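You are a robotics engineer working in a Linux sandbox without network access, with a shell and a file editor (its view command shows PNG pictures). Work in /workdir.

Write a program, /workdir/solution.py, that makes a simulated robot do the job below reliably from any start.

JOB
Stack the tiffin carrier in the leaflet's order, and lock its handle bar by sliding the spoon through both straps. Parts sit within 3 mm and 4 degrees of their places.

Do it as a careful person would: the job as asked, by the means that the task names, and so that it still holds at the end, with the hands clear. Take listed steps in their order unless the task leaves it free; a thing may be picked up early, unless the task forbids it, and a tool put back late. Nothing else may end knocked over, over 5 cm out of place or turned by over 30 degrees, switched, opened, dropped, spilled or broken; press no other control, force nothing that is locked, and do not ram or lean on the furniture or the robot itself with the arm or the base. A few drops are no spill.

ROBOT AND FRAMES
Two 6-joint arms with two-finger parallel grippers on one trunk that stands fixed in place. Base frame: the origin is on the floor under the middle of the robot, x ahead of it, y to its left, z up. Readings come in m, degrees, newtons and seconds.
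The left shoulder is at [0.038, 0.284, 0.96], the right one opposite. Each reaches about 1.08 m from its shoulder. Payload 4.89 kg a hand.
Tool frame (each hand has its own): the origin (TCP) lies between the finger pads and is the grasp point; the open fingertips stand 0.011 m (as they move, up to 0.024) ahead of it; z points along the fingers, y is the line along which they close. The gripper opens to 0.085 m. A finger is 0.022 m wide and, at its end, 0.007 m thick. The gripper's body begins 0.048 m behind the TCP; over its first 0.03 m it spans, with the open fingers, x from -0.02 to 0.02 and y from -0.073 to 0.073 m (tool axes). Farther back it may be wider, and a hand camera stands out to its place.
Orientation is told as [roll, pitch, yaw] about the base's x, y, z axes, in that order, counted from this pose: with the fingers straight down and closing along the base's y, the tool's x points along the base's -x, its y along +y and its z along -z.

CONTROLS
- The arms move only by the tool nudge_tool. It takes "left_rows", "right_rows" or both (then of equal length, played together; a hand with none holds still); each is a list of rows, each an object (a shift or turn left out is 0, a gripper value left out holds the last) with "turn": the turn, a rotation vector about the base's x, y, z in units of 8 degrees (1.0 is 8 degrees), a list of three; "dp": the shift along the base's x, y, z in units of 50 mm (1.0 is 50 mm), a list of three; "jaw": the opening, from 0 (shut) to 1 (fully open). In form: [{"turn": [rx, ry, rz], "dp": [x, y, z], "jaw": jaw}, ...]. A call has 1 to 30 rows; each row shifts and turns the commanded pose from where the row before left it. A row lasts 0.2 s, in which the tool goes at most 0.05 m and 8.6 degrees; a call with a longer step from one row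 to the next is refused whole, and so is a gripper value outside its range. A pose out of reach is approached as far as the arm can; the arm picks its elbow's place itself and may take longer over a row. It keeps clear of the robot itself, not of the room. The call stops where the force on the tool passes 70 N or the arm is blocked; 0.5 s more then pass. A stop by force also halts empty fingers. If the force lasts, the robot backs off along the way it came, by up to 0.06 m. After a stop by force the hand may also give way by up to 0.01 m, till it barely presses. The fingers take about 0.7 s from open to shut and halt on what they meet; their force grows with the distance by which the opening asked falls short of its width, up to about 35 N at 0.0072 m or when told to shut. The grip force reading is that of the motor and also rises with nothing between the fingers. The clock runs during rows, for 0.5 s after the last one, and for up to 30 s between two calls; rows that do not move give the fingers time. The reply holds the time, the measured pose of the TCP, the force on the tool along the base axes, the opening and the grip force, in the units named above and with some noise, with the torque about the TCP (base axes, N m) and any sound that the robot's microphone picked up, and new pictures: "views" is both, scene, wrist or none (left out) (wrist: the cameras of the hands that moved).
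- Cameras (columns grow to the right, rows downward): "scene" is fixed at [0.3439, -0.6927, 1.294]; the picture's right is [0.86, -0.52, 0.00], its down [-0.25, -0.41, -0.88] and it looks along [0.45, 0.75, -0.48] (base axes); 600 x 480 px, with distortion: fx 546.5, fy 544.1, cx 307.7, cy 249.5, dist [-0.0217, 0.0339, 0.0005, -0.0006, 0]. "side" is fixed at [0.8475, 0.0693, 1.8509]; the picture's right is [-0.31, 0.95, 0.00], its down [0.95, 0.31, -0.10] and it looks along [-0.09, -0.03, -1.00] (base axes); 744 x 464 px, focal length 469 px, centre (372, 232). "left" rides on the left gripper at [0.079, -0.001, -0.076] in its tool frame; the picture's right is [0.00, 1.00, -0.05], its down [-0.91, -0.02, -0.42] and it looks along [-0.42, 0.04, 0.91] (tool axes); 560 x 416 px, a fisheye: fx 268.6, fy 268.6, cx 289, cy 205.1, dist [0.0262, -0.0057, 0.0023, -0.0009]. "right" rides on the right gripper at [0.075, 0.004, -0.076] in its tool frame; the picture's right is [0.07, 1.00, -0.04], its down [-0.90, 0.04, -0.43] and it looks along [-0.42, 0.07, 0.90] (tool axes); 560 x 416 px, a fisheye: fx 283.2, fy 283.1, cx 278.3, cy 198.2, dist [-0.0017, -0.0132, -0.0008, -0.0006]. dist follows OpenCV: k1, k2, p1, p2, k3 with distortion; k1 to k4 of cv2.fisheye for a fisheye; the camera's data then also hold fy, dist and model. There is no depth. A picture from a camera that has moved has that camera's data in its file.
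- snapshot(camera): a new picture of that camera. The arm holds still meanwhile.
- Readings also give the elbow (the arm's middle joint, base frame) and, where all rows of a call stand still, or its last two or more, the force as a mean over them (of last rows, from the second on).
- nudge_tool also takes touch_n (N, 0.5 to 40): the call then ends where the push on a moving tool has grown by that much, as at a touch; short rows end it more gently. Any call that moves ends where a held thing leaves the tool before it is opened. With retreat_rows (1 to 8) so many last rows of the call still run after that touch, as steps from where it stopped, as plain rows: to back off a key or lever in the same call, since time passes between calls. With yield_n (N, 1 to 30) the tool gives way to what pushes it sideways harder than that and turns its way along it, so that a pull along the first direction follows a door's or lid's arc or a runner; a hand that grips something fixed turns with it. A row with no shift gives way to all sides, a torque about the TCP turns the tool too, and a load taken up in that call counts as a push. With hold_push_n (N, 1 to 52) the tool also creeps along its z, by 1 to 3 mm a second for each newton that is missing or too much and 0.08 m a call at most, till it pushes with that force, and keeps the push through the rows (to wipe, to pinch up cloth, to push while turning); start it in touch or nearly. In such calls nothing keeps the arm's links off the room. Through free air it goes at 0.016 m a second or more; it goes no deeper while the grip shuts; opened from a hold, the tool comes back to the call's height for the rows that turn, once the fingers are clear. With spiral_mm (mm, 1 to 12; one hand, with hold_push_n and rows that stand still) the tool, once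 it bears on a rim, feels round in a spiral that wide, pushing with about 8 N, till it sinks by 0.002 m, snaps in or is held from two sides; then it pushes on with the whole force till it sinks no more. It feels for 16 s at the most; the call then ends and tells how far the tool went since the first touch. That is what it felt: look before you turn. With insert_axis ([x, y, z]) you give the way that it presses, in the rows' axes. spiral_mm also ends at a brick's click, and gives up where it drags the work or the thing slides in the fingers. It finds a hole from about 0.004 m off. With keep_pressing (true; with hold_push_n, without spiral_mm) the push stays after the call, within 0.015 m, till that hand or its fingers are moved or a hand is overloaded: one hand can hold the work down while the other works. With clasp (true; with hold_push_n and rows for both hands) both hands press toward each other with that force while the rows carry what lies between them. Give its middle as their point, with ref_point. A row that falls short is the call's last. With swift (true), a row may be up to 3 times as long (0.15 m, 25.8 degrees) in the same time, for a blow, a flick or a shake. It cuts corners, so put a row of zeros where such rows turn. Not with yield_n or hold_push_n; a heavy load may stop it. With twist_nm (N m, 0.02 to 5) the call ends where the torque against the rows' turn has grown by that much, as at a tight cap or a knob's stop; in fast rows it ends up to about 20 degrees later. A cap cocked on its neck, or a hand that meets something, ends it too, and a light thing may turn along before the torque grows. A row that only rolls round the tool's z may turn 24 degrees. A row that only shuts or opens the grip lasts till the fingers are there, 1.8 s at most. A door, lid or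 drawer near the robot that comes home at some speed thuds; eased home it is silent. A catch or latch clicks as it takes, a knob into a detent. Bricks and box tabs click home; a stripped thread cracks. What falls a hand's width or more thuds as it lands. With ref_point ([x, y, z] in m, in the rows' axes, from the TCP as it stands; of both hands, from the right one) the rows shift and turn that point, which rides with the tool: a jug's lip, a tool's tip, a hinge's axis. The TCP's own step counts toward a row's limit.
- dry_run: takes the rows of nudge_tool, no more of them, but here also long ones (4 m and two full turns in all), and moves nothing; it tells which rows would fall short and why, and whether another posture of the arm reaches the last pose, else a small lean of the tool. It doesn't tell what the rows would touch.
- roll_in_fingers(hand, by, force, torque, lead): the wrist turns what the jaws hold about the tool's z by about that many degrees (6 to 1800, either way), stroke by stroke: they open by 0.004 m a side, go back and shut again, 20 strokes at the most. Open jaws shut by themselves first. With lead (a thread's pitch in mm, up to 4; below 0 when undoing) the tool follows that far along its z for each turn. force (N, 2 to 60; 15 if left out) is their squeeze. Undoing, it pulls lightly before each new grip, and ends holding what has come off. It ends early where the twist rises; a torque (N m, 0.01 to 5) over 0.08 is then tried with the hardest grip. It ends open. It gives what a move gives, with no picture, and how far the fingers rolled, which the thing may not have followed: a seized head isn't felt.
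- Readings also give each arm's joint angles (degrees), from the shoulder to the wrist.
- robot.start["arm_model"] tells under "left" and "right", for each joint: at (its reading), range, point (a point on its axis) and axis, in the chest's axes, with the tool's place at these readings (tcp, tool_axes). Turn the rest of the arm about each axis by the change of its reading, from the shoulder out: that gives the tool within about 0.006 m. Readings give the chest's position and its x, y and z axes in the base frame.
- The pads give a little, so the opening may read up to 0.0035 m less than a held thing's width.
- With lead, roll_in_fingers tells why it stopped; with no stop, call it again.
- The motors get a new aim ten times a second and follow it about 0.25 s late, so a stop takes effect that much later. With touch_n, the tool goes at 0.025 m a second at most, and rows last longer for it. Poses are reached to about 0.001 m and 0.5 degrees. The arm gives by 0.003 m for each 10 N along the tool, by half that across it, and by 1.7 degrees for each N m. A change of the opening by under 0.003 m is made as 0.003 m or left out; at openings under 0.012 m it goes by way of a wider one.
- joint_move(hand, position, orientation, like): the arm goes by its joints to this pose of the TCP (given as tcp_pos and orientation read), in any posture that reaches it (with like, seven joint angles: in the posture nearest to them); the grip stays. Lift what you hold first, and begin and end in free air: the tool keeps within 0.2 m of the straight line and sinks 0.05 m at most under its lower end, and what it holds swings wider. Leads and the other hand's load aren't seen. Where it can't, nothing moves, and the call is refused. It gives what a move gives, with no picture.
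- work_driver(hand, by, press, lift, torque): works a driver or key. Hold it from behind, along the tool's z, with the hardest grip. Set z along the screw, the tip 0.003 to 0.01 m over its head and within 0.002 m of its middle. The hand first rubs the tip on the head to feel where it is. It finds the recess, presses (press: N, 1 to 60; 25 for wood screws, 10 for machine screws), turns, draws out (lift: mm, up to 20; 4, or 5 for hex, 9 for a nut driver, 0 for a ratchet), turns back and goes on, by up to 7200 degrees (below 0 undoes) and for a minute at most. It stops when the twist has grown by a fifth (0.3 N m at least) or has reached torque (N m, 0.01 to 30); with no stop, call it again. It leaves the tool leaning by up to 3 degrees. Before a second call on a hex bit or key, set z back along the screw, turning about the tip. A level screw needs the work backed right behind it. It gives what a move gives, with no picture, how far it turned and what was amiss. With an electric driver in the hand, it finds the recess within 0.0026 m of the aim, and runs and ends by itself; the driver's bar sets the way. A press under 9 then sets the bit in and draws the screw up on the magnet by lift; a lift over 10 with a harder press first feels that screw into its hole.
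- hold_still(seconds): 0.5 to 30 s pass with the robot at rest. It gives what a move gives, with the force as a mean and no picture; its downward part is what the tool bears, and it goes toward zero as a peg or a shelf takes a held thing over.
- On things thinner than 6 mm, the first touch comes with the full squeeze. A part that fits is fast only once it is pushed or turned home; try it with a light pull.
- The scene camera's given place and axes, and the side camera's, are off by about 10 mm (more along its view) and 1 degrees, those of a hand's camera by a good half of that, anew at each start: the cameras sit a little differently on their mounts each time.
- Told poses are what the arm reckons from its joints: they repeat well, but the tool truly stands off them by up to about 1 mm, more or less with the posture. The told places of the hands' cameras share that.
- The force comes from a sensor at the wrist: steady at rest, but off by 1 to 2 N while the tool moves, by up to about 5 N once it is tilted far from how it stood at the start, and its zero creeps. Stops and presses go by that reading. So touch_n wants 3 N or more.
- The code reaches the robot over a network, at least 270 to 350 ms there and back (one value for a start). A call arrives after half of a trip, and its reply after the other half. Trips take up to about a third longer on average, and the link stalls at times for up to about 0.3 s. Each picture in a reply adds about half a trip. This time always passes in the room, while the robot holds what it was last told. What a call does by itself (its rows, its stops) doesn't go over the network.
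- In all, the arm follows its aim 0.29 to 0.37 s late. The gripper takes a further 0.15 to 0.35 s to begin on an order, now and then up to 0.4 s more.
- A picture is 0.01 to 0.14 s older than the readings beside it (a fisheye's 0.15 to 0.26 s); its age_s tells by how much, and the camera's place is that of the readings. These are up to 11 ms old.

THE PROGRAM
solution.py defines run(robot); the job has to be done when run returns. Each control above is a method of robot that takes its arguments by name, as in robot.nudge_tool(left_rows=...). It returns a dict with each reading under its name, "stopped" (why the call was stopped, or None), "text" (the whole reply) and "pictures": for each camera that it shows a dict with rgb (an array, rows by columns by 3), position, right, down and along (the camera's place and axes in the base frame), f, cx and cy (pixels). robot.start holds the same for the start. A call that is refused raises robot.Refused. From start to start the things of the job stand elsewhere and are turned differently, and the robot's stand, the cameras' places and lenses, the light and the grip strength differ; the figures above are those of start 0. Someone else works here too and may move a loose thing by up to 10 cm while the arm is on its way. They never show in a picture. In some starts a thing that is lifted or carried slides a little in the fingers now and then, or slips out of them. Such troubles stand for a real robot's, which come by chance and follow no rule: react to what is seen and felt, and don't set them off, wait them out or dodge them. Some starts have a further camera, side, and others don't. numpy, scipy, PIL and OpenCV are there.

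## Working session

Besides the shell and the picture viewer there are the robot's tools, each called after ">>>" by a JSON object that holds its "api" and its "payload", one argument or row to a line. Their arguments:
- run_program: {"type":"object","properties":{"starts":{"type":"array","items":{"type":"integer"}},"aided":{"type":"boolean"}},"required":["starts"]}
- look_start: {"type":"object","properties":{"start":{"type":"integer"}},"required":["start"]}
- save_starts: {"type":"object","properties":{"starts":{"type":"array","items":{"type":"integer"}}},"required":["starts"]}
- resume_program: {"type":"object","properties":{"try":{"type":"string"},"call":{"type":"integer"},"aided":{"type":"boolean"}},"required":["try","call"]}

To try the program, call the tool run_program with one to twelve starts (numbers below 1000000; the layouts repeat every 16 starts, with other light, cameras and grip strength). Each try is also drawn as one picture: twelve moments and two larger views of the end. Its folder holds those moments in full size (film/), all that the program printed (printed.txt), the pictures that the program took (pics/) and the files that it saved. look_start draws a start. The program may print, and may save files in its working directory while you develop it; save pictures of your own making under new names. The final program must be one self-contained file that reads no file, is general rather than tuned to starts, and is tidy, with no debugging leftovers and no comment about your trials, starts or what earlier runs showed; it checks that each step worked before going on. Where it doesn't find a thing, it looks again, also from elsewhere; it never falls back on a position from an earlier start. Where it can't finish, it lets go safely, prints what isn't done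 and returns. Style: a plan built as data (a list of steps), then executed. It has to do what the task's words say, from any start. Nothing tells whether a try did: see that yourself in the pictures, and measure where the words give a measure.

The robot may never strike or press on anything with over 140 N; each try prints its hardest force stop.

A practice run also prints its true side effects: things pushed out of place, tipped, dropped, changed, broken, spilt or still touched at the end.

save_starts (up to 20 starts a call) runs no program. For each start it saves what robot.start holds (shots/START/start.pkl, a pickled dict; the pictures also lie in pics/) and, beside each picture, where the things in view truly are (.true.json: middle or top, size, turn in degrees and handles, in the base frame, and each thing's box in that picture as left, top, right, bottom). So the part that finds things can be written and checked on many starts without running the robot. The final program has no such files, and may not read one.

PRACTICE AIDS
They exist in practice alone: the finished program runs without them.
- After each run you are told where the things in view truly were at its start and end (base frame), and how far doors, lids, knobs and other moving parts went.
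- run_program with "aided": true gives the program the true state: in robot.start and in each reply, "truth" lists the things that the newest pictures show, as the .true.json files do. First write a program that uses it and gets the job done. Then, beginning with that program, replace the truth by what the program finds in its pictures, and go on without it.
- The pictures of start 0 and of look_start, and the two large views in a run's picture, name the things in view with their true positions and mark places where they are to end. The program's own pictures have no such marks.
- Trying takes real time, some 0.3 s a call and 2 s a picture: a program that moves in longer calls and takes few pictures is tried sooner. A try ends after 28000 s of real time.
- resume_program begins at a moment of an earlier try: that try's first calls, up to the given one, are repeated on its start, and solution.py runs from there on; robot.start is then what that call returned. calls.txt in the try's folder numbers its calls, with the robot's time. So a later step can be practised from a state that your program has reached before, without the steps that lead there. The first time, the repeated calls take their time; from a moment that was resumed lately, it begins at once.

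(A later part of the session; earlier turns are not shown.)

```bash
cd /workdir/runs && cat > ../dev/L <<'EOF'
#!/bin/bash
# L run t0 t1
awk -v a=$2 -v b=$3 '$1>=a && $1<=b' /workdir/runs/$1/log.txt | sed -E 's/yaw 0.0 //; s/\[-?0.0 -?0.0 -?0.0\] //g; s/tilt 0.0\/0$//; s/ +/ /g; s/check_//; s/moved //; s/ F \[.*//' | grep -v -E "TROUBLE (take|relocate)" | cut -c1-170
EOF
chmod +x ../dev/L; L=../dev/L; echo 33; grep -B9 "not in the fingers" 014_start33/log.txt | cut -c1-150; echo 35; $L 014_start35 95 112; grep -B8 "not in the fingers" 014_start35/log.txt| cut -c1-150; echo 45;  grep -B6 -m1 "met something" 014_start45/log.txt| cut -c1-150; echo 38; grep -B13 "sit straight" 014_start38/log.txt| cut -c1-150; grep -h is_seated 014*/log.txt | awk '{printf "%s %s %s;",$4,$5,$6}'
```

```text
33
  279 let_go left
  287   fit24 check_pile frame [35] sup 0.80 moved [-1.1 0.2 -0.1] [-0.0 0.0 -0.0] err [0.1 -0.4 -1.2] yaw -0.1 tilt 0.0/0
  287   fit25 is_seated tier [35] sup 0.76 moved [1.2 -0.0 0.4] [-0.2 -0.1 0.0] err [0.2 -0.3 -1.1] yaw 0.0 tilt 0.2/0
  287   is_seated True [1.2 -0.0 0.4]
  287 stack divider plate
  287 take divider plate left lean0 
  291   fit26 locate plate [36] sup 0.98 moved [-0.3 -0.1 0.6] [0.0 0.0 0.0] err [-0.4 0.2 0.7] yaw 0.0 tilt 0.0/0
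  298   lower False [0.1 -0.0 -4.1] F [-0.6, -0.4, 0.2]
  304   fit27 check_hold plate [37] sup 0.09 moved [-2.3 0.9 -1.9] [-0.3 -0.4 0.0] err [63.4 -17.9 54.6] yaw 0.0 tilt 0.6/0
  304   TROUBLE stack the divider plate is not in the fingers
35
 96 free_spoon
 96 stand_frame
 99 fit0 pile frame [16] sup 0.77 [0.4 -1.2 -0.4] [-0.0 0.2 -1.0] err [-0.2 -0.7 -0.1] yaw -1.0 tilt 0.2/0
 99 stack tier
 99 take tier left lean0 
 104 fit1 locate tier [17] sup 0.89 [-0.3 -0.2 0.1] err [-0.7 -0.7 -0.1] 
 109 lower True [0.3 0.8 6.0]
 109 TROUBLE stack the fingers met something above the tier
 109 recover
 109 let_go left
 112 overview 
  476   fit46 check_pile frame [62] sup 0.79 moved [-1.4 -0.1 -0.0] [0.2 0.3 0.1] err [0.1 -0.4 -1.4] yaw -0.5 tilt 0.3/0
  476   fit47 is_seated plate [62] sup 0.96 moved [1.6 0.7 2.5] [0.5 -0.2 0.0] err [-0.3 -0.8 -0.2] yaw 0.0 tilt 0.5/0
  476   is_seated False [1.6 0.7 2.5]
  476 take divider plate left lean0 
  480   fit48 locate plate [63] sup 0.94 moved [-0.3 -0.4 0.4] [0.0 0.0 0.0] err [-0.6 -1.2 0.2] yaw 0.0 tilt 0.5/0
  485   lower True [-0.2 -0.5 -1.0] F [1.0, 0.2, 1.5]
  490   fit49 check_hold plate [64] sup 0.35 moved [-1.7 3.9 -6.7] [-0.4 -2.3 -0.0] err [-0.7 4.6 12.7] yaw 0.0 tilt 2.6/0
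  492   fit50 check_hold plate [65] sup 0.09 moved [1.5 -1.1 2.9] [-0.4 -0.3 0.0] err [1.6 -0.7 94.2] yaw 0.0 tilt 0.7/0
  492   TROUBLE stack the divider plate is not in the fingers
45
  419   fit43 is_seated tier [49] sup 0.87 moved [1.5 -0.5 1.6] [-0.2 -0.4 0.0] err [1.1 0.3 0.1] yaw 0.0 tilt 0.5/0
  419   is_seated True [1.5 -0.5 1.6]
  419 stack divider plate
  419 take divider plate left lean0 
  424   fit44 locate plate [50] sup 0.98 moved [-0.3 -0.2 0.5] [0.0 0.0 0.0] err [0.7 -0.2 0.5] yaw 0.0 tilt 0.0/0
  430   lower True [-0.2 -0.2 5.0] F [-0.1, -0.6, 1.3]
  430   TROUBLE take the fingers met something above the divider plate
38
  542   fit61 locate tier [61] sup 0.78 moved [-0.5 0.4 0.4] [0.0 0.0 0.0] err [-0.2 0.6 -0.6] yaw 0.0 tilt 0.5/0
  547   lower False [-0.1 0.2 0.1] F [0.6, 0.7, 1.2]
  549   open_to 3.6
  550   fit62 check_hold tier [62] sup 0.91 moved [-0.0 1.0 0.2] [0.6 -0.3 0.0] err [0.1 0.5 -1.3] yaw 0.0 tilt 0.9/0
  554   fit63 check_hold tier [63] sup 0.75 moved [0.4 0.9 0.1] [0.2 -0.3 0.0] err [-0.4 0.9 -2.0] yaw 0.0 tilt 0.4/1
  554   fit64 follow_pile plate [63] sup 0.91 moved [0.5 2.3 0.0] [0.0 0.0 0.0] err [1.9 1.5 -2.8] yaw 0.0 tilt 0.4/0
  561   fit65 check_hold tier [64] sup 0.90 moved [-0.1 -0.8 -0.3] [-0.2 0.1 -0.0] err [0.4 0.5 -1.9] yaw 0.0 tilt 0.1/1
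  568   lower True [0.3 0.1 2.8] F [-0.1, 0.1, 0.6]
  571   lower True [-0.5 0.2 2.1] F [0.5, 0.5, 2.0]
  571 let_go right
  578   fit66 check_pile frame [65] sup 0.79 moved [-1.2 -2.1 -0.0] [-0.0 0.3 0.1] err [0.8 -0.6 -3.4] yaw -0.0 tilt 0.3/0
  578   fit67 is_seated tier [65] sup 0.90 moved [1.1 1.9 2.5] [-0.1 -0.3 0.0] err [-0.1 -0.6 -0.9] yaw 0.0 tilt 0.3/0
  578   is_seated False [1.1 1.9 2.5]
  578   TROUBLE stack the tier does not sit straight
tier [23] sup;[0.7 -1.0 0.6];plate [28] sup;[1.7 1.0 -0.3];tier [33] sup;[1.6 -0.0 -0.1];plate [38] sup;[2.1 1.2 -0.3];tier [56] sup;[2.2 -0.2 0.8];plate [61] sup;[0.2 -0.3 -0.5];tier [66] sup;[0.5 -1.0 -1.2];lid [71] sup;[-0.4 0.8 0.4];bar [75] sup;[-1.4 0.8 0.0];tier [25] sup;[0.9 -0.6 0.7];plate [30] sup;[1.3 -0.1 0.6];tier [35] sup;[1.2 -0.0 0.4];plate [54] sup;[-1.2 -0.1 0.6];tier [59] sup;[0.4 -0.2 0.8];plate [64] sup;[1.1 -0.1 0.7];tier [69] sup;[0.5 0.9 -0.3];lid [74] sup;[-0.0 -0.5 0.1];bar [80] sup;[-1.6 1.0 0.4];tier [35] sup;[-0.5 -0.3 0.7];plate [40] sup;[0.4 1.2 1.3];tier [45] sup;[0.7 0.4 2.0];plate [50] sup;[0.4 0.3 1.6];tier [55] sup;[0.8 -0.5 2.2];plate [62] sup;[1.6 0.7 2.5];tier [24] sup;[0.6 0.8 1.7];plate [33] sup;[0.9 -1.4 1.9];tier [38] sup;[1.8 -2.0 2.5];tier [43] sup;[0.7 0.8 1.5];plate [50] sup;[1.4 1.0 1.9];tier [55] sup;[1.1 0.0 2.6];tier [60] sup;[1.4 0.9 2.4];tier [65] sup;[1.1 1.9 2.5];tier [23] sup;[0.0 -0.3 0.8];plate [28] sup;[0.5 0.0 0.5];tier [33] sup;[2.2 -0.5 1.1];plate [40] sup;[-0.3 1.5 0.7];tier [45] sup;[0.8 -0.9 1.3];plate [50] sup;[1.3 -0.4 0.9];tier [68] sup;[-0.2 0.7 -0.4];lid [73] sup;[0.8 0.2 0.0];bar [77] sup;[-2.8 0.7 1.1];bar [102] sup;[-2.2 0.6 0.4];tier [26] sup;[1.0 -0.2 0.8];plate [31] sup;[1.8 0.6 0.7];tier [36] sup;[0.9 0.8 1.4];plate [44] sup;[2.2 -0.5 1.3];tier [49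] sup;[1.5 -0.5 1.6];plate [67] sup;[-1.5 -1.3 1.1];tier [72] sup;[0.0 0.0 1.0];lid [77] sup;[0.8 -0.0 0.7];bar [81] sup;[-1.9 0.1 0.9];tier [23] sup;[-0.2 0.5 1.9];plate [30] sup;[0.3 0.1 0.7];tier [35] sup;[1.0 0.3 1.1];plate [42] sup;[1.6 -0.3 1.3];tier [47] sup;[1.0 -0.2 2.0];plate [58] sup;[1.4 -0.1 1.9];tier [63] sup;[-0.2 -0.1 1.2];lid [68] sup;[0.7 0.5 0.8];
```

```bash
cd /workdir/runs && L=../dev/L; echo 46; t=$(grep -m1 "stack handle" 014_start46/log.txt | awk '{print $1}'); $L 014_start46 $t $((t+55)); for s in 32 42 45; do echo $s; t=$(grep -m1 "thread_spoon" 014_start$s/log.txt | awk '{print $1}'); $L 014_start$s $((t+1)) $((t+92)); done
```

```text
46
 601 fit71 pile frame [68] sup 0.79 [-0.5 0.5 -0.0] [-0.0 0.1 -0.2] err [0.9 0.0 -0.8] yaw -0.2 tilt 0.1/0
 601 fit72 is_seated lid [68] sup 0.89 [0.7 0.5 0.8] [-0.1 -0.0 0.0] err [-0.4 0.6 -1.2] tilt 0.1/0
 601 is_seated True [0.7 0.5 0.8]
 601 stack handle bar
 601 take handle bar left lean0 
 609 fit73 locate bar [69] sup 0.81 [0.7 -0.1 -0.0] err [-0.8 -0.1 -0.9] 
 614 lower False [-0.5 -0.1 0.3]
 618 open_to 25.0
 620 fit74 hold bar [70] sup 0.84 [0.3 -0.2 -0.8] [-0.1 0.6 -0.1] err [-0.1 -0.4 -1.3] tilt 0.3/0
 629 fit75 hold bar [71] sup 0.44 [-1.3 -1.3 -4.1] [-2.5 0.0 -0.0] err [-1.9 -0.2 -5.3] yaw -0.4 tilt 2.3/0
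 629 fit76 follow_pile lid [71] sup 0.93 [-0.7 0.1 -0.1] err [-1.1 0.7 -1.2] tilt 0.1/0
 636 lower True [0.2 -0.5 13.5]
 640 fit77 hold bar [72] sup 0.44 [0.0 -0.2 -0.6] [-0.2 -0.0 -0.0] err [-1.7 -0.4 -6.2] yaw -0.0 tilt 0.1/3
 640 fit78 follow_pile lid [72] sup 0.93 [0.4 -0.3 0.0] err [-0.7 0.5 -1.2] tilt 0.1/0
 644 settle [-0.5 -0.4 0.1]
 649 lower True [-0.7 -0.3 12.3]
 652 fit79 hold bar [73] sup 0.43 [0.3 0.4 0.1] err [-1.6 -0.4 -6.2] yaw -0.1 tilt 0.1/2
 652 fit80 follow_pile lid [73] sup 0.92 [0.2 0.2 -0.1] err [-0.5 0.7 -1.3] tilt 0.1/0
32
 623 fit66 follow_pile lid [76] sup 0.92 [-0.6 -0.1 0.1] err [-0.4 -0.1 0.9] tilt 0.4/0
 623 take spoon right lean0 
 628 fit67 locate spoon [77] sup 0.93 [-0.5 1.6 0.6] [0.0 0.0 0.3] err [1.0 0.1 -0.2] yaw 0.3 
 634 lower False [-0.2 0.5 -0.5]
 637 open_to 8.4
 639 fit68 hold spoon [78] sup 0.87 [0.6 -0.0 -0.4] [0.4 -0.8 -0.1] err [1.5 -0.0 -0.3] yaw 0.1 tilt 1.0/1
 646 fit69 thread_spoon lid [79] sup 0.77 [1.0 0.7 -0.5] err [0.6 0.6 0.5] tilt 0.4/0
 646 fit70 hold spoon [80, 79] sup 0.77 [-0.5 -0.7 1.5] [-1.4 -0.0 -0.0] err [-0.0 0.2 0.6] yaw 0.4 tilt 1.2/1
 652 fit71 thread_spoon lid [81] sup 0.74 [0.8 0.4 -0.5] err [0.4 0.3 0.4] tilt 0.4/0
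 652 fit72 hold spoon [82, 81] sup 0.78 [0.3 -0.5 -0.3] [0.3 -0.0 0.1] err [-0.2 0.1 0.5] yaw 0.4 tilt 0.3/1
 660 fit73 thread_spoon lid [83] sup 0.77 [1.1 0.6 -0.8] err [0.7 0.5 0.1] tilt 0.4/0
 660 fit74 hold spoon [84, 83] sup 0.75 [-0.0 -0.5 0.5] [-0.6 0.0 -0.1] err [0.1 -0.7 0.6] yaw 0.4 tilt 0.5/1
 668 fit75 thread_spoon lid [85] sup 0.75 [1.3 0.7 -0.9] err [0.9 0.6 0.0] tilt 0.4/0
 668 fit76 hold spoon [86, 85] sup 0.62 [0.1 -0.0 -0.8] [-0.8 0.0 -0.0] err [0.3 -0.1 0.4] yaw 0.4 tilt 0.8/1
 674 settle [-0.4 -0.3 0.5]
 676 let_go right
 684 push_spoon_home
 687 fit77 pile frame [88] sup 0.15 [-1.9 0.1 -0.1] [0.0 -0.0 1.4] err [-0.8 -12.9 0.9] yaw 0.8 
 687 TROUBLE push_spoon_home the frame is not where it was
 687 recover
 687 overview 
42
 790 fit89 follow_pile lid [103] sup 0.89 [-0.6 0.5 -0.0] err [-0.6 1.0 0.2] tilt 0.1/0
 790 take spoon right lean0 
 794 fit90 locate spoon [104] sup 0.90 [0.9 1.6 -0.3] [0.0 0.0 -0.9] err [1.4 1.6 -1.9] yaw 0.1 
 800 lower False [0.2 0.3 -1.1]
 803 open_to 8.8
 805 fit91 hold spoon [105] sup 0.81 [0.0 0.2 0.7] [0.1 -0.4 -0.1] err [1.6 1.1 -1.9] yaw 0.2 tilt 0.5/0
 813 fit92 thread_spoon lid [106] sup 0.79 [-1.5 0.3 -1.2] err [-2.1 1.3 -1.0] tilt 0.1/0
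 813 fit93 hold spoon [107, 106] sup 0.65 [1.0 -2.7 5.7] [-0.7 0.0 -0.1] err [0.3 -0.2 3.6] tilt 0.4/1
 818 settle [-0.4 -0.3 -0.2]
 820 move TOUCH [0.4 -2.9 -0.5]
 820 fit94 thread_spoon lid [108] sup 0.80 [-1.0 -0.0 -1.8] err [-1.7 1.0 -1.6] tilt 0.1/0
 820 fit95 hold spoon [109, 108] sup 0.67 [-0.1 0.2 0.4] [-0.3 -0.0 0.1] err [0.1 -0.3 3.8] yaw -0.5 tilt 0.4/0
 827 move TOUCH [0.0 -12.6 -0.4]
 827 fit96 thread_spoon lid [110] sup 0.77 [-1.1 5.6 -1.6] err [-1.7 0.6 -1.4] tilt 0.1/0
 827 fit97 hold spoon [111, 110] sup 0.63 [0.1 -0.2 -0.5] [-0.1 -0.0 0.1] err [-0.0 -0.3 2.9] yaw -0.4 tilt 0.4/1
 833 settle [-0.3 0.2 0.4]
 839 fit98 thread_spoon lid [112] sup 0.05 [1.2 0.0 1.2] err [-0.4 -94.0 -5.6] tilt 0.1/23
 839 fit99 hold spoon [113, 112] sup 0.68 [-0.9 1.0 -3.5] [-0.6 0.0 0.1] err [-0.1 0.2 -0.4] yaw 0.2 tilt 0.2/1
 845 let_go right
 847 STOP right None ['heard: thud'] [0.7, 0.0, -0.7]
 852 push_spoon_home
 856 fit100 pile frame [115] sup 0.48 [0.4 8.2 0.1] [0.8 0.0 -1.7] err [-0.0 -1.5 0.4] yaw -1.5 tilt 0.8/0
 856 fit101 locate spoon [115] sup 0.16 [4.4 3.8 0.9] [0.0 0.0 1.2] err [7.3 207.9 187.9] yaw 4.4 tilt 0.2/1
 856 TROUBLE push_spoon_home the spoon is not where it was
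 856 recover
 856 overview 
45
 695 fit72 follow_pile lid [82] sup 0.90 [-0.3 -0.2 0.1] err [0.4 -0.5 -0.3] 
 695 take spoon right lean0 
 699 fit73 locate spoon [83] sup 0.78 [-1.6 -1.0 -2.6] [0.0 0.0 -0.2] err [-0.6 -1.0 -2.8] yaw -0.2 tilt 0.0/1
 706 lower False [0.4 -0.2 -0.4]
 710 open_to 8.4
 712 fit74 hold spoon [84] sup 0.81 [-0.4 0.8 -3.7] [5.6 0.3 -0.1] err [-0.4 -1.4 -6.4] yaw -0.5 tilt 5.4/1
 725 fit75 thread_spoon lid [85] sup 0.85 [-1.7 0.1 -1.5] err [-1.4 -0.4 -1.8] 
 725 fit76 hold spoon [86, 85] sup 0.51 [-0.5 0.9 0.7] [4.4 0.0 0.0] err [-0.2 3.2 -6.1] yaw -0.2 tilt 4.3/4
 731 settle [0.4 -0.0 -0.3]
 733 fit77 thread_spoon lid [87] sup 0.84 [0.3 -0.3 0.6] err [0.7 -0.8 0.3] 
 733 fit78 hold spoon [88, 87] sup 0.73 [0.3 -0.7 5.2] [0.2 -0.0 0.2] err [0.2 1.4 -1.3] yaw -0.2 tilt 0.2/0
 739 fit79 thread_spoon lid [89] sup 0.83 [0.3 -0.4 0.6] err [0.7 -0.9 0.2] 
 739 fit80 hold spoon [90, 89] sup 0.72 [-0.0 -0.6 0.8] [-1.1 -0.0 0.0] err [0.4 1.1 -0.6] yaw -0.1 tilt 0.9/0
 749 fit81 thread_spoon lid [91] sup 0.87 [-1.3 0.1 -2.0] err [-0.9 -0.5 -2.3] 
 749 fit82 hold spoon [92, 91] sup 0.57 [-0.2 -1.4 3.3] [-0.2 0.0 -0.0] err [-0.2 -0.8 2.8] yaw -0.1 tilt 0.2/1
 756 move TOUCH [-0.1 -13.8 0.0]
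 756 let_go right
 763 push_spoon_home
 767 fit83 pile frame [94] sup 0.82 [0.1 0.1 0.0] [-0.0 0.1 -0.3] err [0.8 -0.4 -1.0] yaw -0.5 tilt 0.1/0
 767 fit84 locate spoon [94] sup 0.09 [1.4 1.6 -0.2] err [1.8 105.8 174.5] yaw -0.2 tilt 0.2/1
 767 TROUBLE push_spoon_home the spoon is not where it was
 767 recover
 767 overview 
```

```bash
cd /workdir && wc -l src/*.py dev/*.py && cat src/a_geom.py src/b_view.py src/c_fit.py
```

```text
   155 src/a_geom.py
   108 src/b_view.py
   152 src/c_fit.py
   150 src/d_arm.py
   104 src/e_parts.py
    47 src/f_chart.py
   210 src/g_scene.py
    65 src/h_leaflet.py
   137 src/i_planner.py
   428 src/j_job.py
    35 dev/collect.py
     6 dev/ed.py
    63 dev/kin.py
    21 dev/lay.py
    34 dev/load.py
    13 dev/mont.py
     6 dev/show.py
     8 dev/summ.py
     9 dev/t1.py
    17 dev/t10.py
    23 dev/t11.py
     4 dev/t12.py
     6 dev/t13.py
    20 dev/t14.py
     8 dev/t15.py
    15 dev/t16.py
    18 dev/t17.py
    13 dev/t18.py
    36 dev/t2.py
    37 dev/t3.py
    15 dev/t4.py
    19 dev/t5.py
    10 dev/t6.py
    13 dev/t7.py
    15 dev/t8.py
    27 dev/t9.py
    40 dev/tr.py
    65 dev/trace.py
    47 dev/xlib.py
  2199 total
import itertools

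import cv2
import numpy as np
from scipy import fft, ndimage, optimize
from scipy.sparse import csgraph
from scipy.spatial.distance import cdist
from scipy.spatial.transform import Rotation

HANDS = ("left", "right")
UP = np.array([0.0, 0.0, 1.0])
FINGERS_DOWN = np.diag([-1.0, 1.0, -1.0])
FULL_GAP = 0.085


# ---------------------------------------------------------------- geometry

def turn(vector):
    """Rotation matrix of a rotation vector in radians."""
    return cv2.Rodrigues(np.asarray(vector, float).reshape(3, 1))[0]


def turn_vector(matrix):
    return Rotation.from_matrix(matrix).as_rotvec()


def about_z(degrees):
    return turn(UP * np.radians(degrees))


def heading(degrees):
    """Level unit vector."""
    return about_z(degrees)[:, 0]


def bearing(vector):
    return float(np.degrees(np.arctan2(vector[1], vector[0])))


def wrap(degrees, period=360.0):
    return (degrees + period / 2) % period - period / 2


def length(vector):
    return float(np.linalg.norm(vector))


def flat(vector):
    return np.array([vector[0], vector[1], 0.0])


class Pose:
    """A place and a set of axes. a * b is b, given in a's frame, seen from outside."""

    def __init__(self, p=(0.0, 0.0, 0.0), R=None):
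        self.p = np.array(p, float)
        self.R = np.eye(3) if R is None else np.array(R, float)

    def __mul__(self, other):
        return Pose(self.p + self.R @ other.p, self.R @ other.R)

    def __call__(self, points):
        return np.asarray(points, float) @ self.R.T + self.p

    def inverse(self):
        return Pose(-self.R.T @ self.p, self.R.T)

    def shifted(self, vector):
        return Pose(self.p + vector, self.R)

    def raised(self, by):
        return self.shifted(UP * by)

    def at_height(self, z):
        return Pose([self.p[0], self.p[1], z], self.R)

    def nudged(self, change):
        """Shifted by change[:3] and turned on the spot by change[3:]."""
        return Pose(self.p + change[:3], turn(change[3:6]) @ self.R)

    def towards(self, other, share):
        return self.nudged(share * self.change_to(other))

    def change_to(self, other):
        return np.concatenate([other.p - self.p, turn_vector(other.R @ self.R.T)])

    def angle_to(self, other):
        return float(np.degrees(length(self.change_to(other)[3:])))

    @property
    def yaw(self):
        return bearing(self.R[:, 0])

    @property
    def tilt(self):
        return float(np.degrees(np.arccos(np.clip(self.R[2, 2], -1, 1))))


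def tool_axes(yaw, lean=0.0):
    """Fingers down, the camera looking toward yaw; lean swings the fingers that way too."""
    return about_z(yaw) @ turn([0, -np.radians(lean), 0]) @ FINGERS_DOWN


def tip_reach(gap):
    """How far the fingertips stand ahead of the TCP at this opening."""
    link = 0.05715
    return 0.0247 - link + np.sqrt(link ** 2 - (gap / 2 - 0.006) ** 2)


def box_points(xs, ys, zs):
    return np.array(list(itertools.product(xs, ys, zs)), float)


class Solid:
    """A box, or an upright cylinder, about the origin of a pose."""

    def __init__(self, pose, half, cylinder=False):
        self.pose, self.half, self.cylinder = pose, np.asarray(half, float), cylinder

    def distance(self, points):
        local = np.abs((points - self.pose.p) @ self.pose.R)
        if self.cylinder:
            over = np.stack([np.hypot(local[..., 0], local[..., 1]), local[..., 2]], -1) - self.half[1:]
        else:
            over = local - self.half
        return np.linalg.norm(np.maximum(over, 0), axis=-1) + np.minimum(over.max(-1), 0)

    def skin(self):
        """Points that outline the solid."""
        if self.cylinder:
            return self.pose([heading(a) * self.half + UP * self.half * z for a in range(0, 360, 15) for z in (-1, 1)])
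        return self.pose(box_points(*(np.linspace(-half, half, 2 + int(half / 0.01)) for half in self.half)))

    def hides(self, eye, points):
        """Whether the lines of sight pass through the solid, more than just by its skin."""
        half = self.half - np.minimum(0.0007, self.half / 3)
        start, way = (eye - self.pose.p) @ self.pose.R, (points - eye) @ self.pose.R + 1e-12
        ends = np.sort([(-half - start) / way, (half - start) / way], axis=0)
        enter, leave = ends[0].max(1), ends[1].min(1)
        if self.cylinder:
            square = (way[:, :2] ** 2).sum(1)
            middle = -(way[:, :2] @ start[:2]) / square
            span = np.sqrt(np.maximum(middle ** 2 + (half[0] ** 2 - start[:2] @ start[:2]) / square, 0))
            enter, leave = np.maximum(enter, middle - span), np.minimum(leave, middle + span)
        return np.maximum(enter, 0) < np.minimum(leave, 1)


def clusters(points, reach, least=3):
    """Index lists of points that lie together, the largest group first."""
    near = np.linalg.norm(points[:, None] - points[None], axis=2) < reach
    groups = []
    while near.sum(1).max(initial=0) >= least:
        groups.append(np.flatnonzero(near[near.sum(1).argmax()]))
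        near[groups[-1]], near[:, groups[-1]] = False, False
    return groups


# ---------------------------------------------------------------- pictures

def told_camera(picture):
    axes = np.column_stack([picture["right"], picture["down"], picture["along"]])
    u, _, vt = np.linalg.svd(axes)
    return Pose(picture["position"], u @ vt)


def sample(image, uv):
    """Bilinear values of an image at pixel places of shape (a, b, 2)."""
    return cv2.remap(image, np.asarray(uv, np.float32), None, cv2.INTER_LINEAR,
                     borderMode=cv2.BORDER_CONSTANT)


def edge_directions(image, blur, contrast):
    """Per pixel (cos 2a, sin 2a) of the colour edge's normal, fading out for weak edges."""
    image = cv2.GaussianBlur(image, (0, 0), 0.7)
    gx = cv2.Scharr(image, cv2.CV_32F, 1, 0) / 32
    gy = cv2.Scharr(image, cv2.CV_32F, 0, 1) / 32
    tensor = np.dstack([(gx * gx - gy * gy).sum(2), 2 * (gx * gy).sum(2), (gx * gx + gy * gy).sum(2)])
    tensor = cv2.GaussianBlur(tensor, (0, 0), blur)
    return tensor[..., :2] / (tensor[..., 2:] + contrast ** 2)


def lens_mask(rgb):
    height, width = rgb.shape[:2]
    radius = np.hypot(*np.meshgrid(np.arange(width) - width / 2, np.arange(height) - height / 2)) / width
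    lit = (radius < 0.43) | (radius < 0.51) & (cv2.blur(rgb.max(2), (5, 5)) > 8)
    return ndimage.binary_erosion(lit, iterations=5).astype(np.uint8)


def gripper_blocks(gap):
    """Convex pieces of the gripper in the tool frame."""
    half, tip = gap / 2, tip_reach(gap)
    knuckle = 0.042 + 0.8 * half
    pieces = [(0.018, [(0, -0.05), (0.03, -0.05), (0.04, -0.075), (0, -0.075)]),
              (0.011, [(half, tip), (half + 0.008, tip), (half + 0.014, tip - 0.038), (half, tip - 0.038)]),
              (0.014, [(half + 0.002, tip - 0.037), (half + 0.012, tip - 0.037), (half + 0.029, tip - 0.043),
                       (knuckle, -0.065), (0.012, -0.07)]),
              (0.019, [(half + 0.004, tip - 0.045), (half + 0.014, tip - 0.045), (0.022, -0.07), (0.008, -0.07)])]
    return [np.array([(x, side * y, z) for x in (-width, width) for y, z in outline])
            for width, outline in pieces for side in (-1, 1)]


class Camera:
    """A hand's fisheye camera. mount is its pose in the tool frame, improved by calibration."""

    def __init__(self, picture, tool):
        self.told_mount = tool.inverse() * told_camera(picture)
        self.mount = self.told_mount
        self.swell = np.array([0.2, 0.7])
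        self.focal = np.array([picture["f"], picture.get("fy", picture["f"])], float)
        self.centre = np.array([picture["cx"], picture["cy"]], float)
        self.dist = np.array(picture.get("dist", np.zeros(4)), float)[:4]
        self.lens, self.masks = lens_mask(picture["rgb"]), {}

    def bend(self, angle):
        k, square = self.dist, angle * angle
        return angle * (1 + square * (k[0] + square * (k[1] + square * (k[2] + square * k[3]))))

    def pixels(self, points):
        """Pixel places of points in the camera's own frame."""
        radius = np.maximum(np.hypot(points[..., 0], points[..., 1]), 1e-9)
        angle = np.minimum(np.arctan2(radius, points[..., 2]), 1.5)
        return points[..., :2] * (self.bend(angle) / radius)[..., None] * self.focal + self.centre

    def shows(self, pixels, gap):
        """Whether these pixels show neither this hand's gripper nor the lens's dark corners."""
        key = (self.mount, round(gap, 3))
        if key not in self.masks:
            mask = self.lens.copy()
            for piece in gripper_blocks(gap):
                hull = cv2.convexHull(np.round(self.pixels(self.mount.inverse()(piece))).astype(np.int32))
                cv2.fillConvexPoly(mask, hull, 0)
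                cv2.polylines(mask, [hull], True, 0, 24 if self.mount is self.told_mount else 8)
            self.masks[key] = mask.astype(np.float32)
        grid = pixels if pixels.ndim == 3 else pixels[None]
        return sample(self.masks[key], grid).reshape(pixels.shape[:-1]) > 0.99


class View:
    """One picture of a hand camera, with the tool's pose and the opening at that moment."""

    def __init__(self, picture, camera, gap):
        self.camera, self.gap = camera, gap
        self.tool = told_camera(picture) * camera.told_mount.inverse()
        self.rgb = np.ascontiguousarray(picture["rgb"]).astype(np.float32)
        self.log = np.log(self.rgb + 12)
        self._directions = None

    @property
    def eye(self):
        return self.tool * self.camera.mount

    def project(self, points, mount=None):
        eye = self.tool * (mount or self.camera.mount)
        return self.camera.pixels((points - eye.p) @ eye.R)

    @property
    def directions(self):
        if self._directions is None:
            self._directions = edge_directions(self.log, 1.0, 0.04)
        return self._directions

    def shows(self, pixels):
        return self.camera.shows(pixels, self.gap)


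# ---------------------------------------------------------------- fitting edges

class Outline:
    """Points on a part's edges, each with the edge's direction and the side where the metal ends."""

    def __init__(self, points, along, outward=None):
        self.points = np.asarray(points, float)
        self.along = np.broadcast_to(along, self.points.shape).astype(float)
        self.outward = np.broadcast_to(0.0 if outward is None else outward, self.points.shape).astype(float)

    def __add__(self, other):
        return Outline(np.vstack([self.points, other.points]), np.vstack([self.along, other.along]),
                       np.vstack([self.outward, other.outward]))

    def __getitem__(self, keep):
        return Outline(self.points[keep], self.along[keep], self.outward[keep])

    def unsided(self):
        return Outline(self.points, self.along)

    def widened(self, by):
        return Outline(self.points + by * self.outward, self.along, self.outward)

    def placed(self, pose, scale=1.0):
        return Outline(pose(self.points * scale), self.along @ pose.R.T, self.outward @ pose.R.T)


def oval(x, long, short, z, count=36):
    """An ellipse about (x, 0, z), beginning at its -x end."""
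    angle = np.arange(count) * 2 * np.pi / count - np.pi
    ring = np.column_stack([np.cos(angle), np.sin(angle), np.zeros(count)])
    out = ring / [long, short, 1]
    out /= np.linalg.norm(out, axis=1, keepdims=True)
    return Outline(ring * [long, short, 1] + [x, 0, z], np.cross(UP, out), out)


def circle(radius, z):
    return oval(0.0, radius, radius, z, 72)


def line(a, b, count, outward=None):
    a, b = np.array(a, float), np.array(b, float)
    share = (np.arange(count)[:, None] + 0.5) / count
    return Outline(a + share * (b - a), (b - a) / length(b - a), outward)


def joined(outlines):
    return sum(outlines[1:], outlines[0])


def polygon(corners, z, spacing=0.003):
    """Level edges through corners given counterclockwise."""
    sides = []
    for a, b in zip(corners, corners[1:]):
        way = flat(np.subtract(b, a))
        sides.append(line([*a, z], [*b, z], int(length(way) / spacing) + 1, np.cross(way, UP) / length(way)))
    return joined(sides)


def agreement(views, outlines):
    """How well the edges in the views run along the outlines, one for each view, from -1 to 1."""
    total, count = 0.0, 10
    for view, outline in zip(views, outlines):
        pixels = view.project(outline.points)
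        along = view.project(outline.points + 1e-4 * outline.along) - pixels
        angle = 2 * np.arctan2(along[:, 1], along[:, 0])
        found, seen = sample(view.directions, pixels[:, None])[:, 0], view.shows(pixels)
        total -= (found[:, 0] * np.cos(angle) + found[:, 1] * np.sin(angle)) @ seen
        count += seen.sum()
    return total / count


class EdgeSearch:
    """The colour steps that a view shows across an outline, within reach pixels of it."""

    STEP, KEPT = 0.5, 4

    def __init__(self, view, outline, reach, mount):
        pixels = view.project(outline.points, mount)
        along = view.project(outline.points + 1e-4 * outline.along, mount) - pixels
        along /= np.linalg.norm(along, axis=1, keepdims=True) + 1e-12
        normal = along[:, ::-1] * [1, -1]
        side = ((view.project(outline.points + 1e-4 * outline.outward, mount) - pixels) * normal).sum(1)
        normal[side < 0] *= -1
        offsets = np.arange(-reach - 2.5, reach + 2.6, self.STEP)
        across = pixels[:, None] + offsets[None, :, None] * normal[:, None]
        profile = sum(sample(view.rgb, across + k * along[:, None]) for k in (-1.2, 0, 1.2)) / 3
        slope = ndimage.gaussian_filter1d(profile, 1.2, axis=1, order=1) / self.STEP
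        size = np.sqrt((slope ** 2 * [0.6, 0.8, 1.6]).sum(2))
        relative = slope / (profile + 12)
        strength = np.linalg.norm(relative, axis=2)
        metal_ends = 0.6 * relative[..., 0] - relative[..., 2]
        peak = (size >= np.roll(size, 1, 1)) & (size > np.roll(size, -1, 1)) & (np.abs(offsets) <= reach)
        peak &= (side == 0)[:, None] | (metal_ends > 0)
        peak &= view.shows(across)
        worth = np.where(peak, strength ** 2 / (strength ** 2 + 0.06 ** 2), 0)
        best = np.argsort(-worth, axis=1)[:, :self.KEPT].clip(1, len(offsets) - 2)
        rows = np.arange(len(pixels))[:, None]
        before, at, after = size[rows, best - 1], size[rows, best], size[rows, best + 1]
        vertex = np.clip((before - after) / np.minimum(2 * (before + after - 2 * at), -1e-9), -1, 1)
        self.seen = view.shows(pixels)
        self.pixels, self.normal, self.sided = pixels, normal, side != 0
        self.offsets = offsets[best] + vertex * self.STEP
        self.worth = worth[rows, best] * self.seen[:, None]

    def across(self, pixels):
        return ((pixels - self.pixels) * self.normal).sum(1)

    def match(self, across, width):
        """For each point, the way to the likeliest step and how far that step is to be trusted."""
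        miss = self.offsets - across[:, None]
        weight = self.worth * np.exp(-0.5 * (miss / width) ** 2)
        rows, best = np.arange(len(miss)), weight.argmax(1)
        return miss[rows, best], weight[rows, best]


class Fit:
    """Fits parameters, starting from zero with the given spreads, so that outlines lie on edges.

    scene(x) lists (view, outline in the base frame, camera mount or None, swell in pixels).
    """

    def __init__(self, scene, spread, reach=5.0, start=None):
        spread = np.asarray(spread, float)
        free = np.flatnonzero(spread > 0)
        x = np.zeros(len(spread)) if start is None else np.array(start, float)

        def across(x):
            return [search.across(view.project(outline.points, mount)) + swell * search.sided
                    for search, (view, outline, mount, swell) in zip(searches, scene(x))]

        for span, widths in ((reach, np.geomspace(reach * 0.7, 1.2, 6)), (3.0, (1.2, 0.9, 0.7, 0.7))):
            searches = [EdgeSearch(view, outline, span, mount) for view, outline, mount, _ in scene(x)]
            here = np.concatenate(across(x))
            steps = np.diag(spread * 1e-3)[free]
            slopes = np.array([np.concatenate(across(x + step)) - here for step in steps]).reshape(len(free), len(here))
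            slopes = slopes.T * 1e3
            for width in widths:
                matches = [search.match(a, width) for search, a in zip(searches, across(x))]
                miss, weight = (np.concatenate(column) for column in zip(*matches))
                weighted = slopes.T * weight / max(width, 1.0) ** 2
                normal = weighted @ slopes + np.eye(len(free))
                x[free] += spread[free] * np.linalg.solve(normal, weighted @ miss - x[free] / spread[free])
        matches = [search.match(a, 1.0) for search, a in zip(searches, across(x))]
        self.x = x
        self.error = np.zeros(len(x))
        self.error[free] = spread[free] * np.sqrt(np.diag(np.linalg.inv(normal)))
        self.seen = np.array([search.seen.sum() for search in searches])
        self.found = np.array([weight.sum() for _, weight in matches])
        self.support = float(self.found.sum() / max(self.seen.sum(), 20))
```

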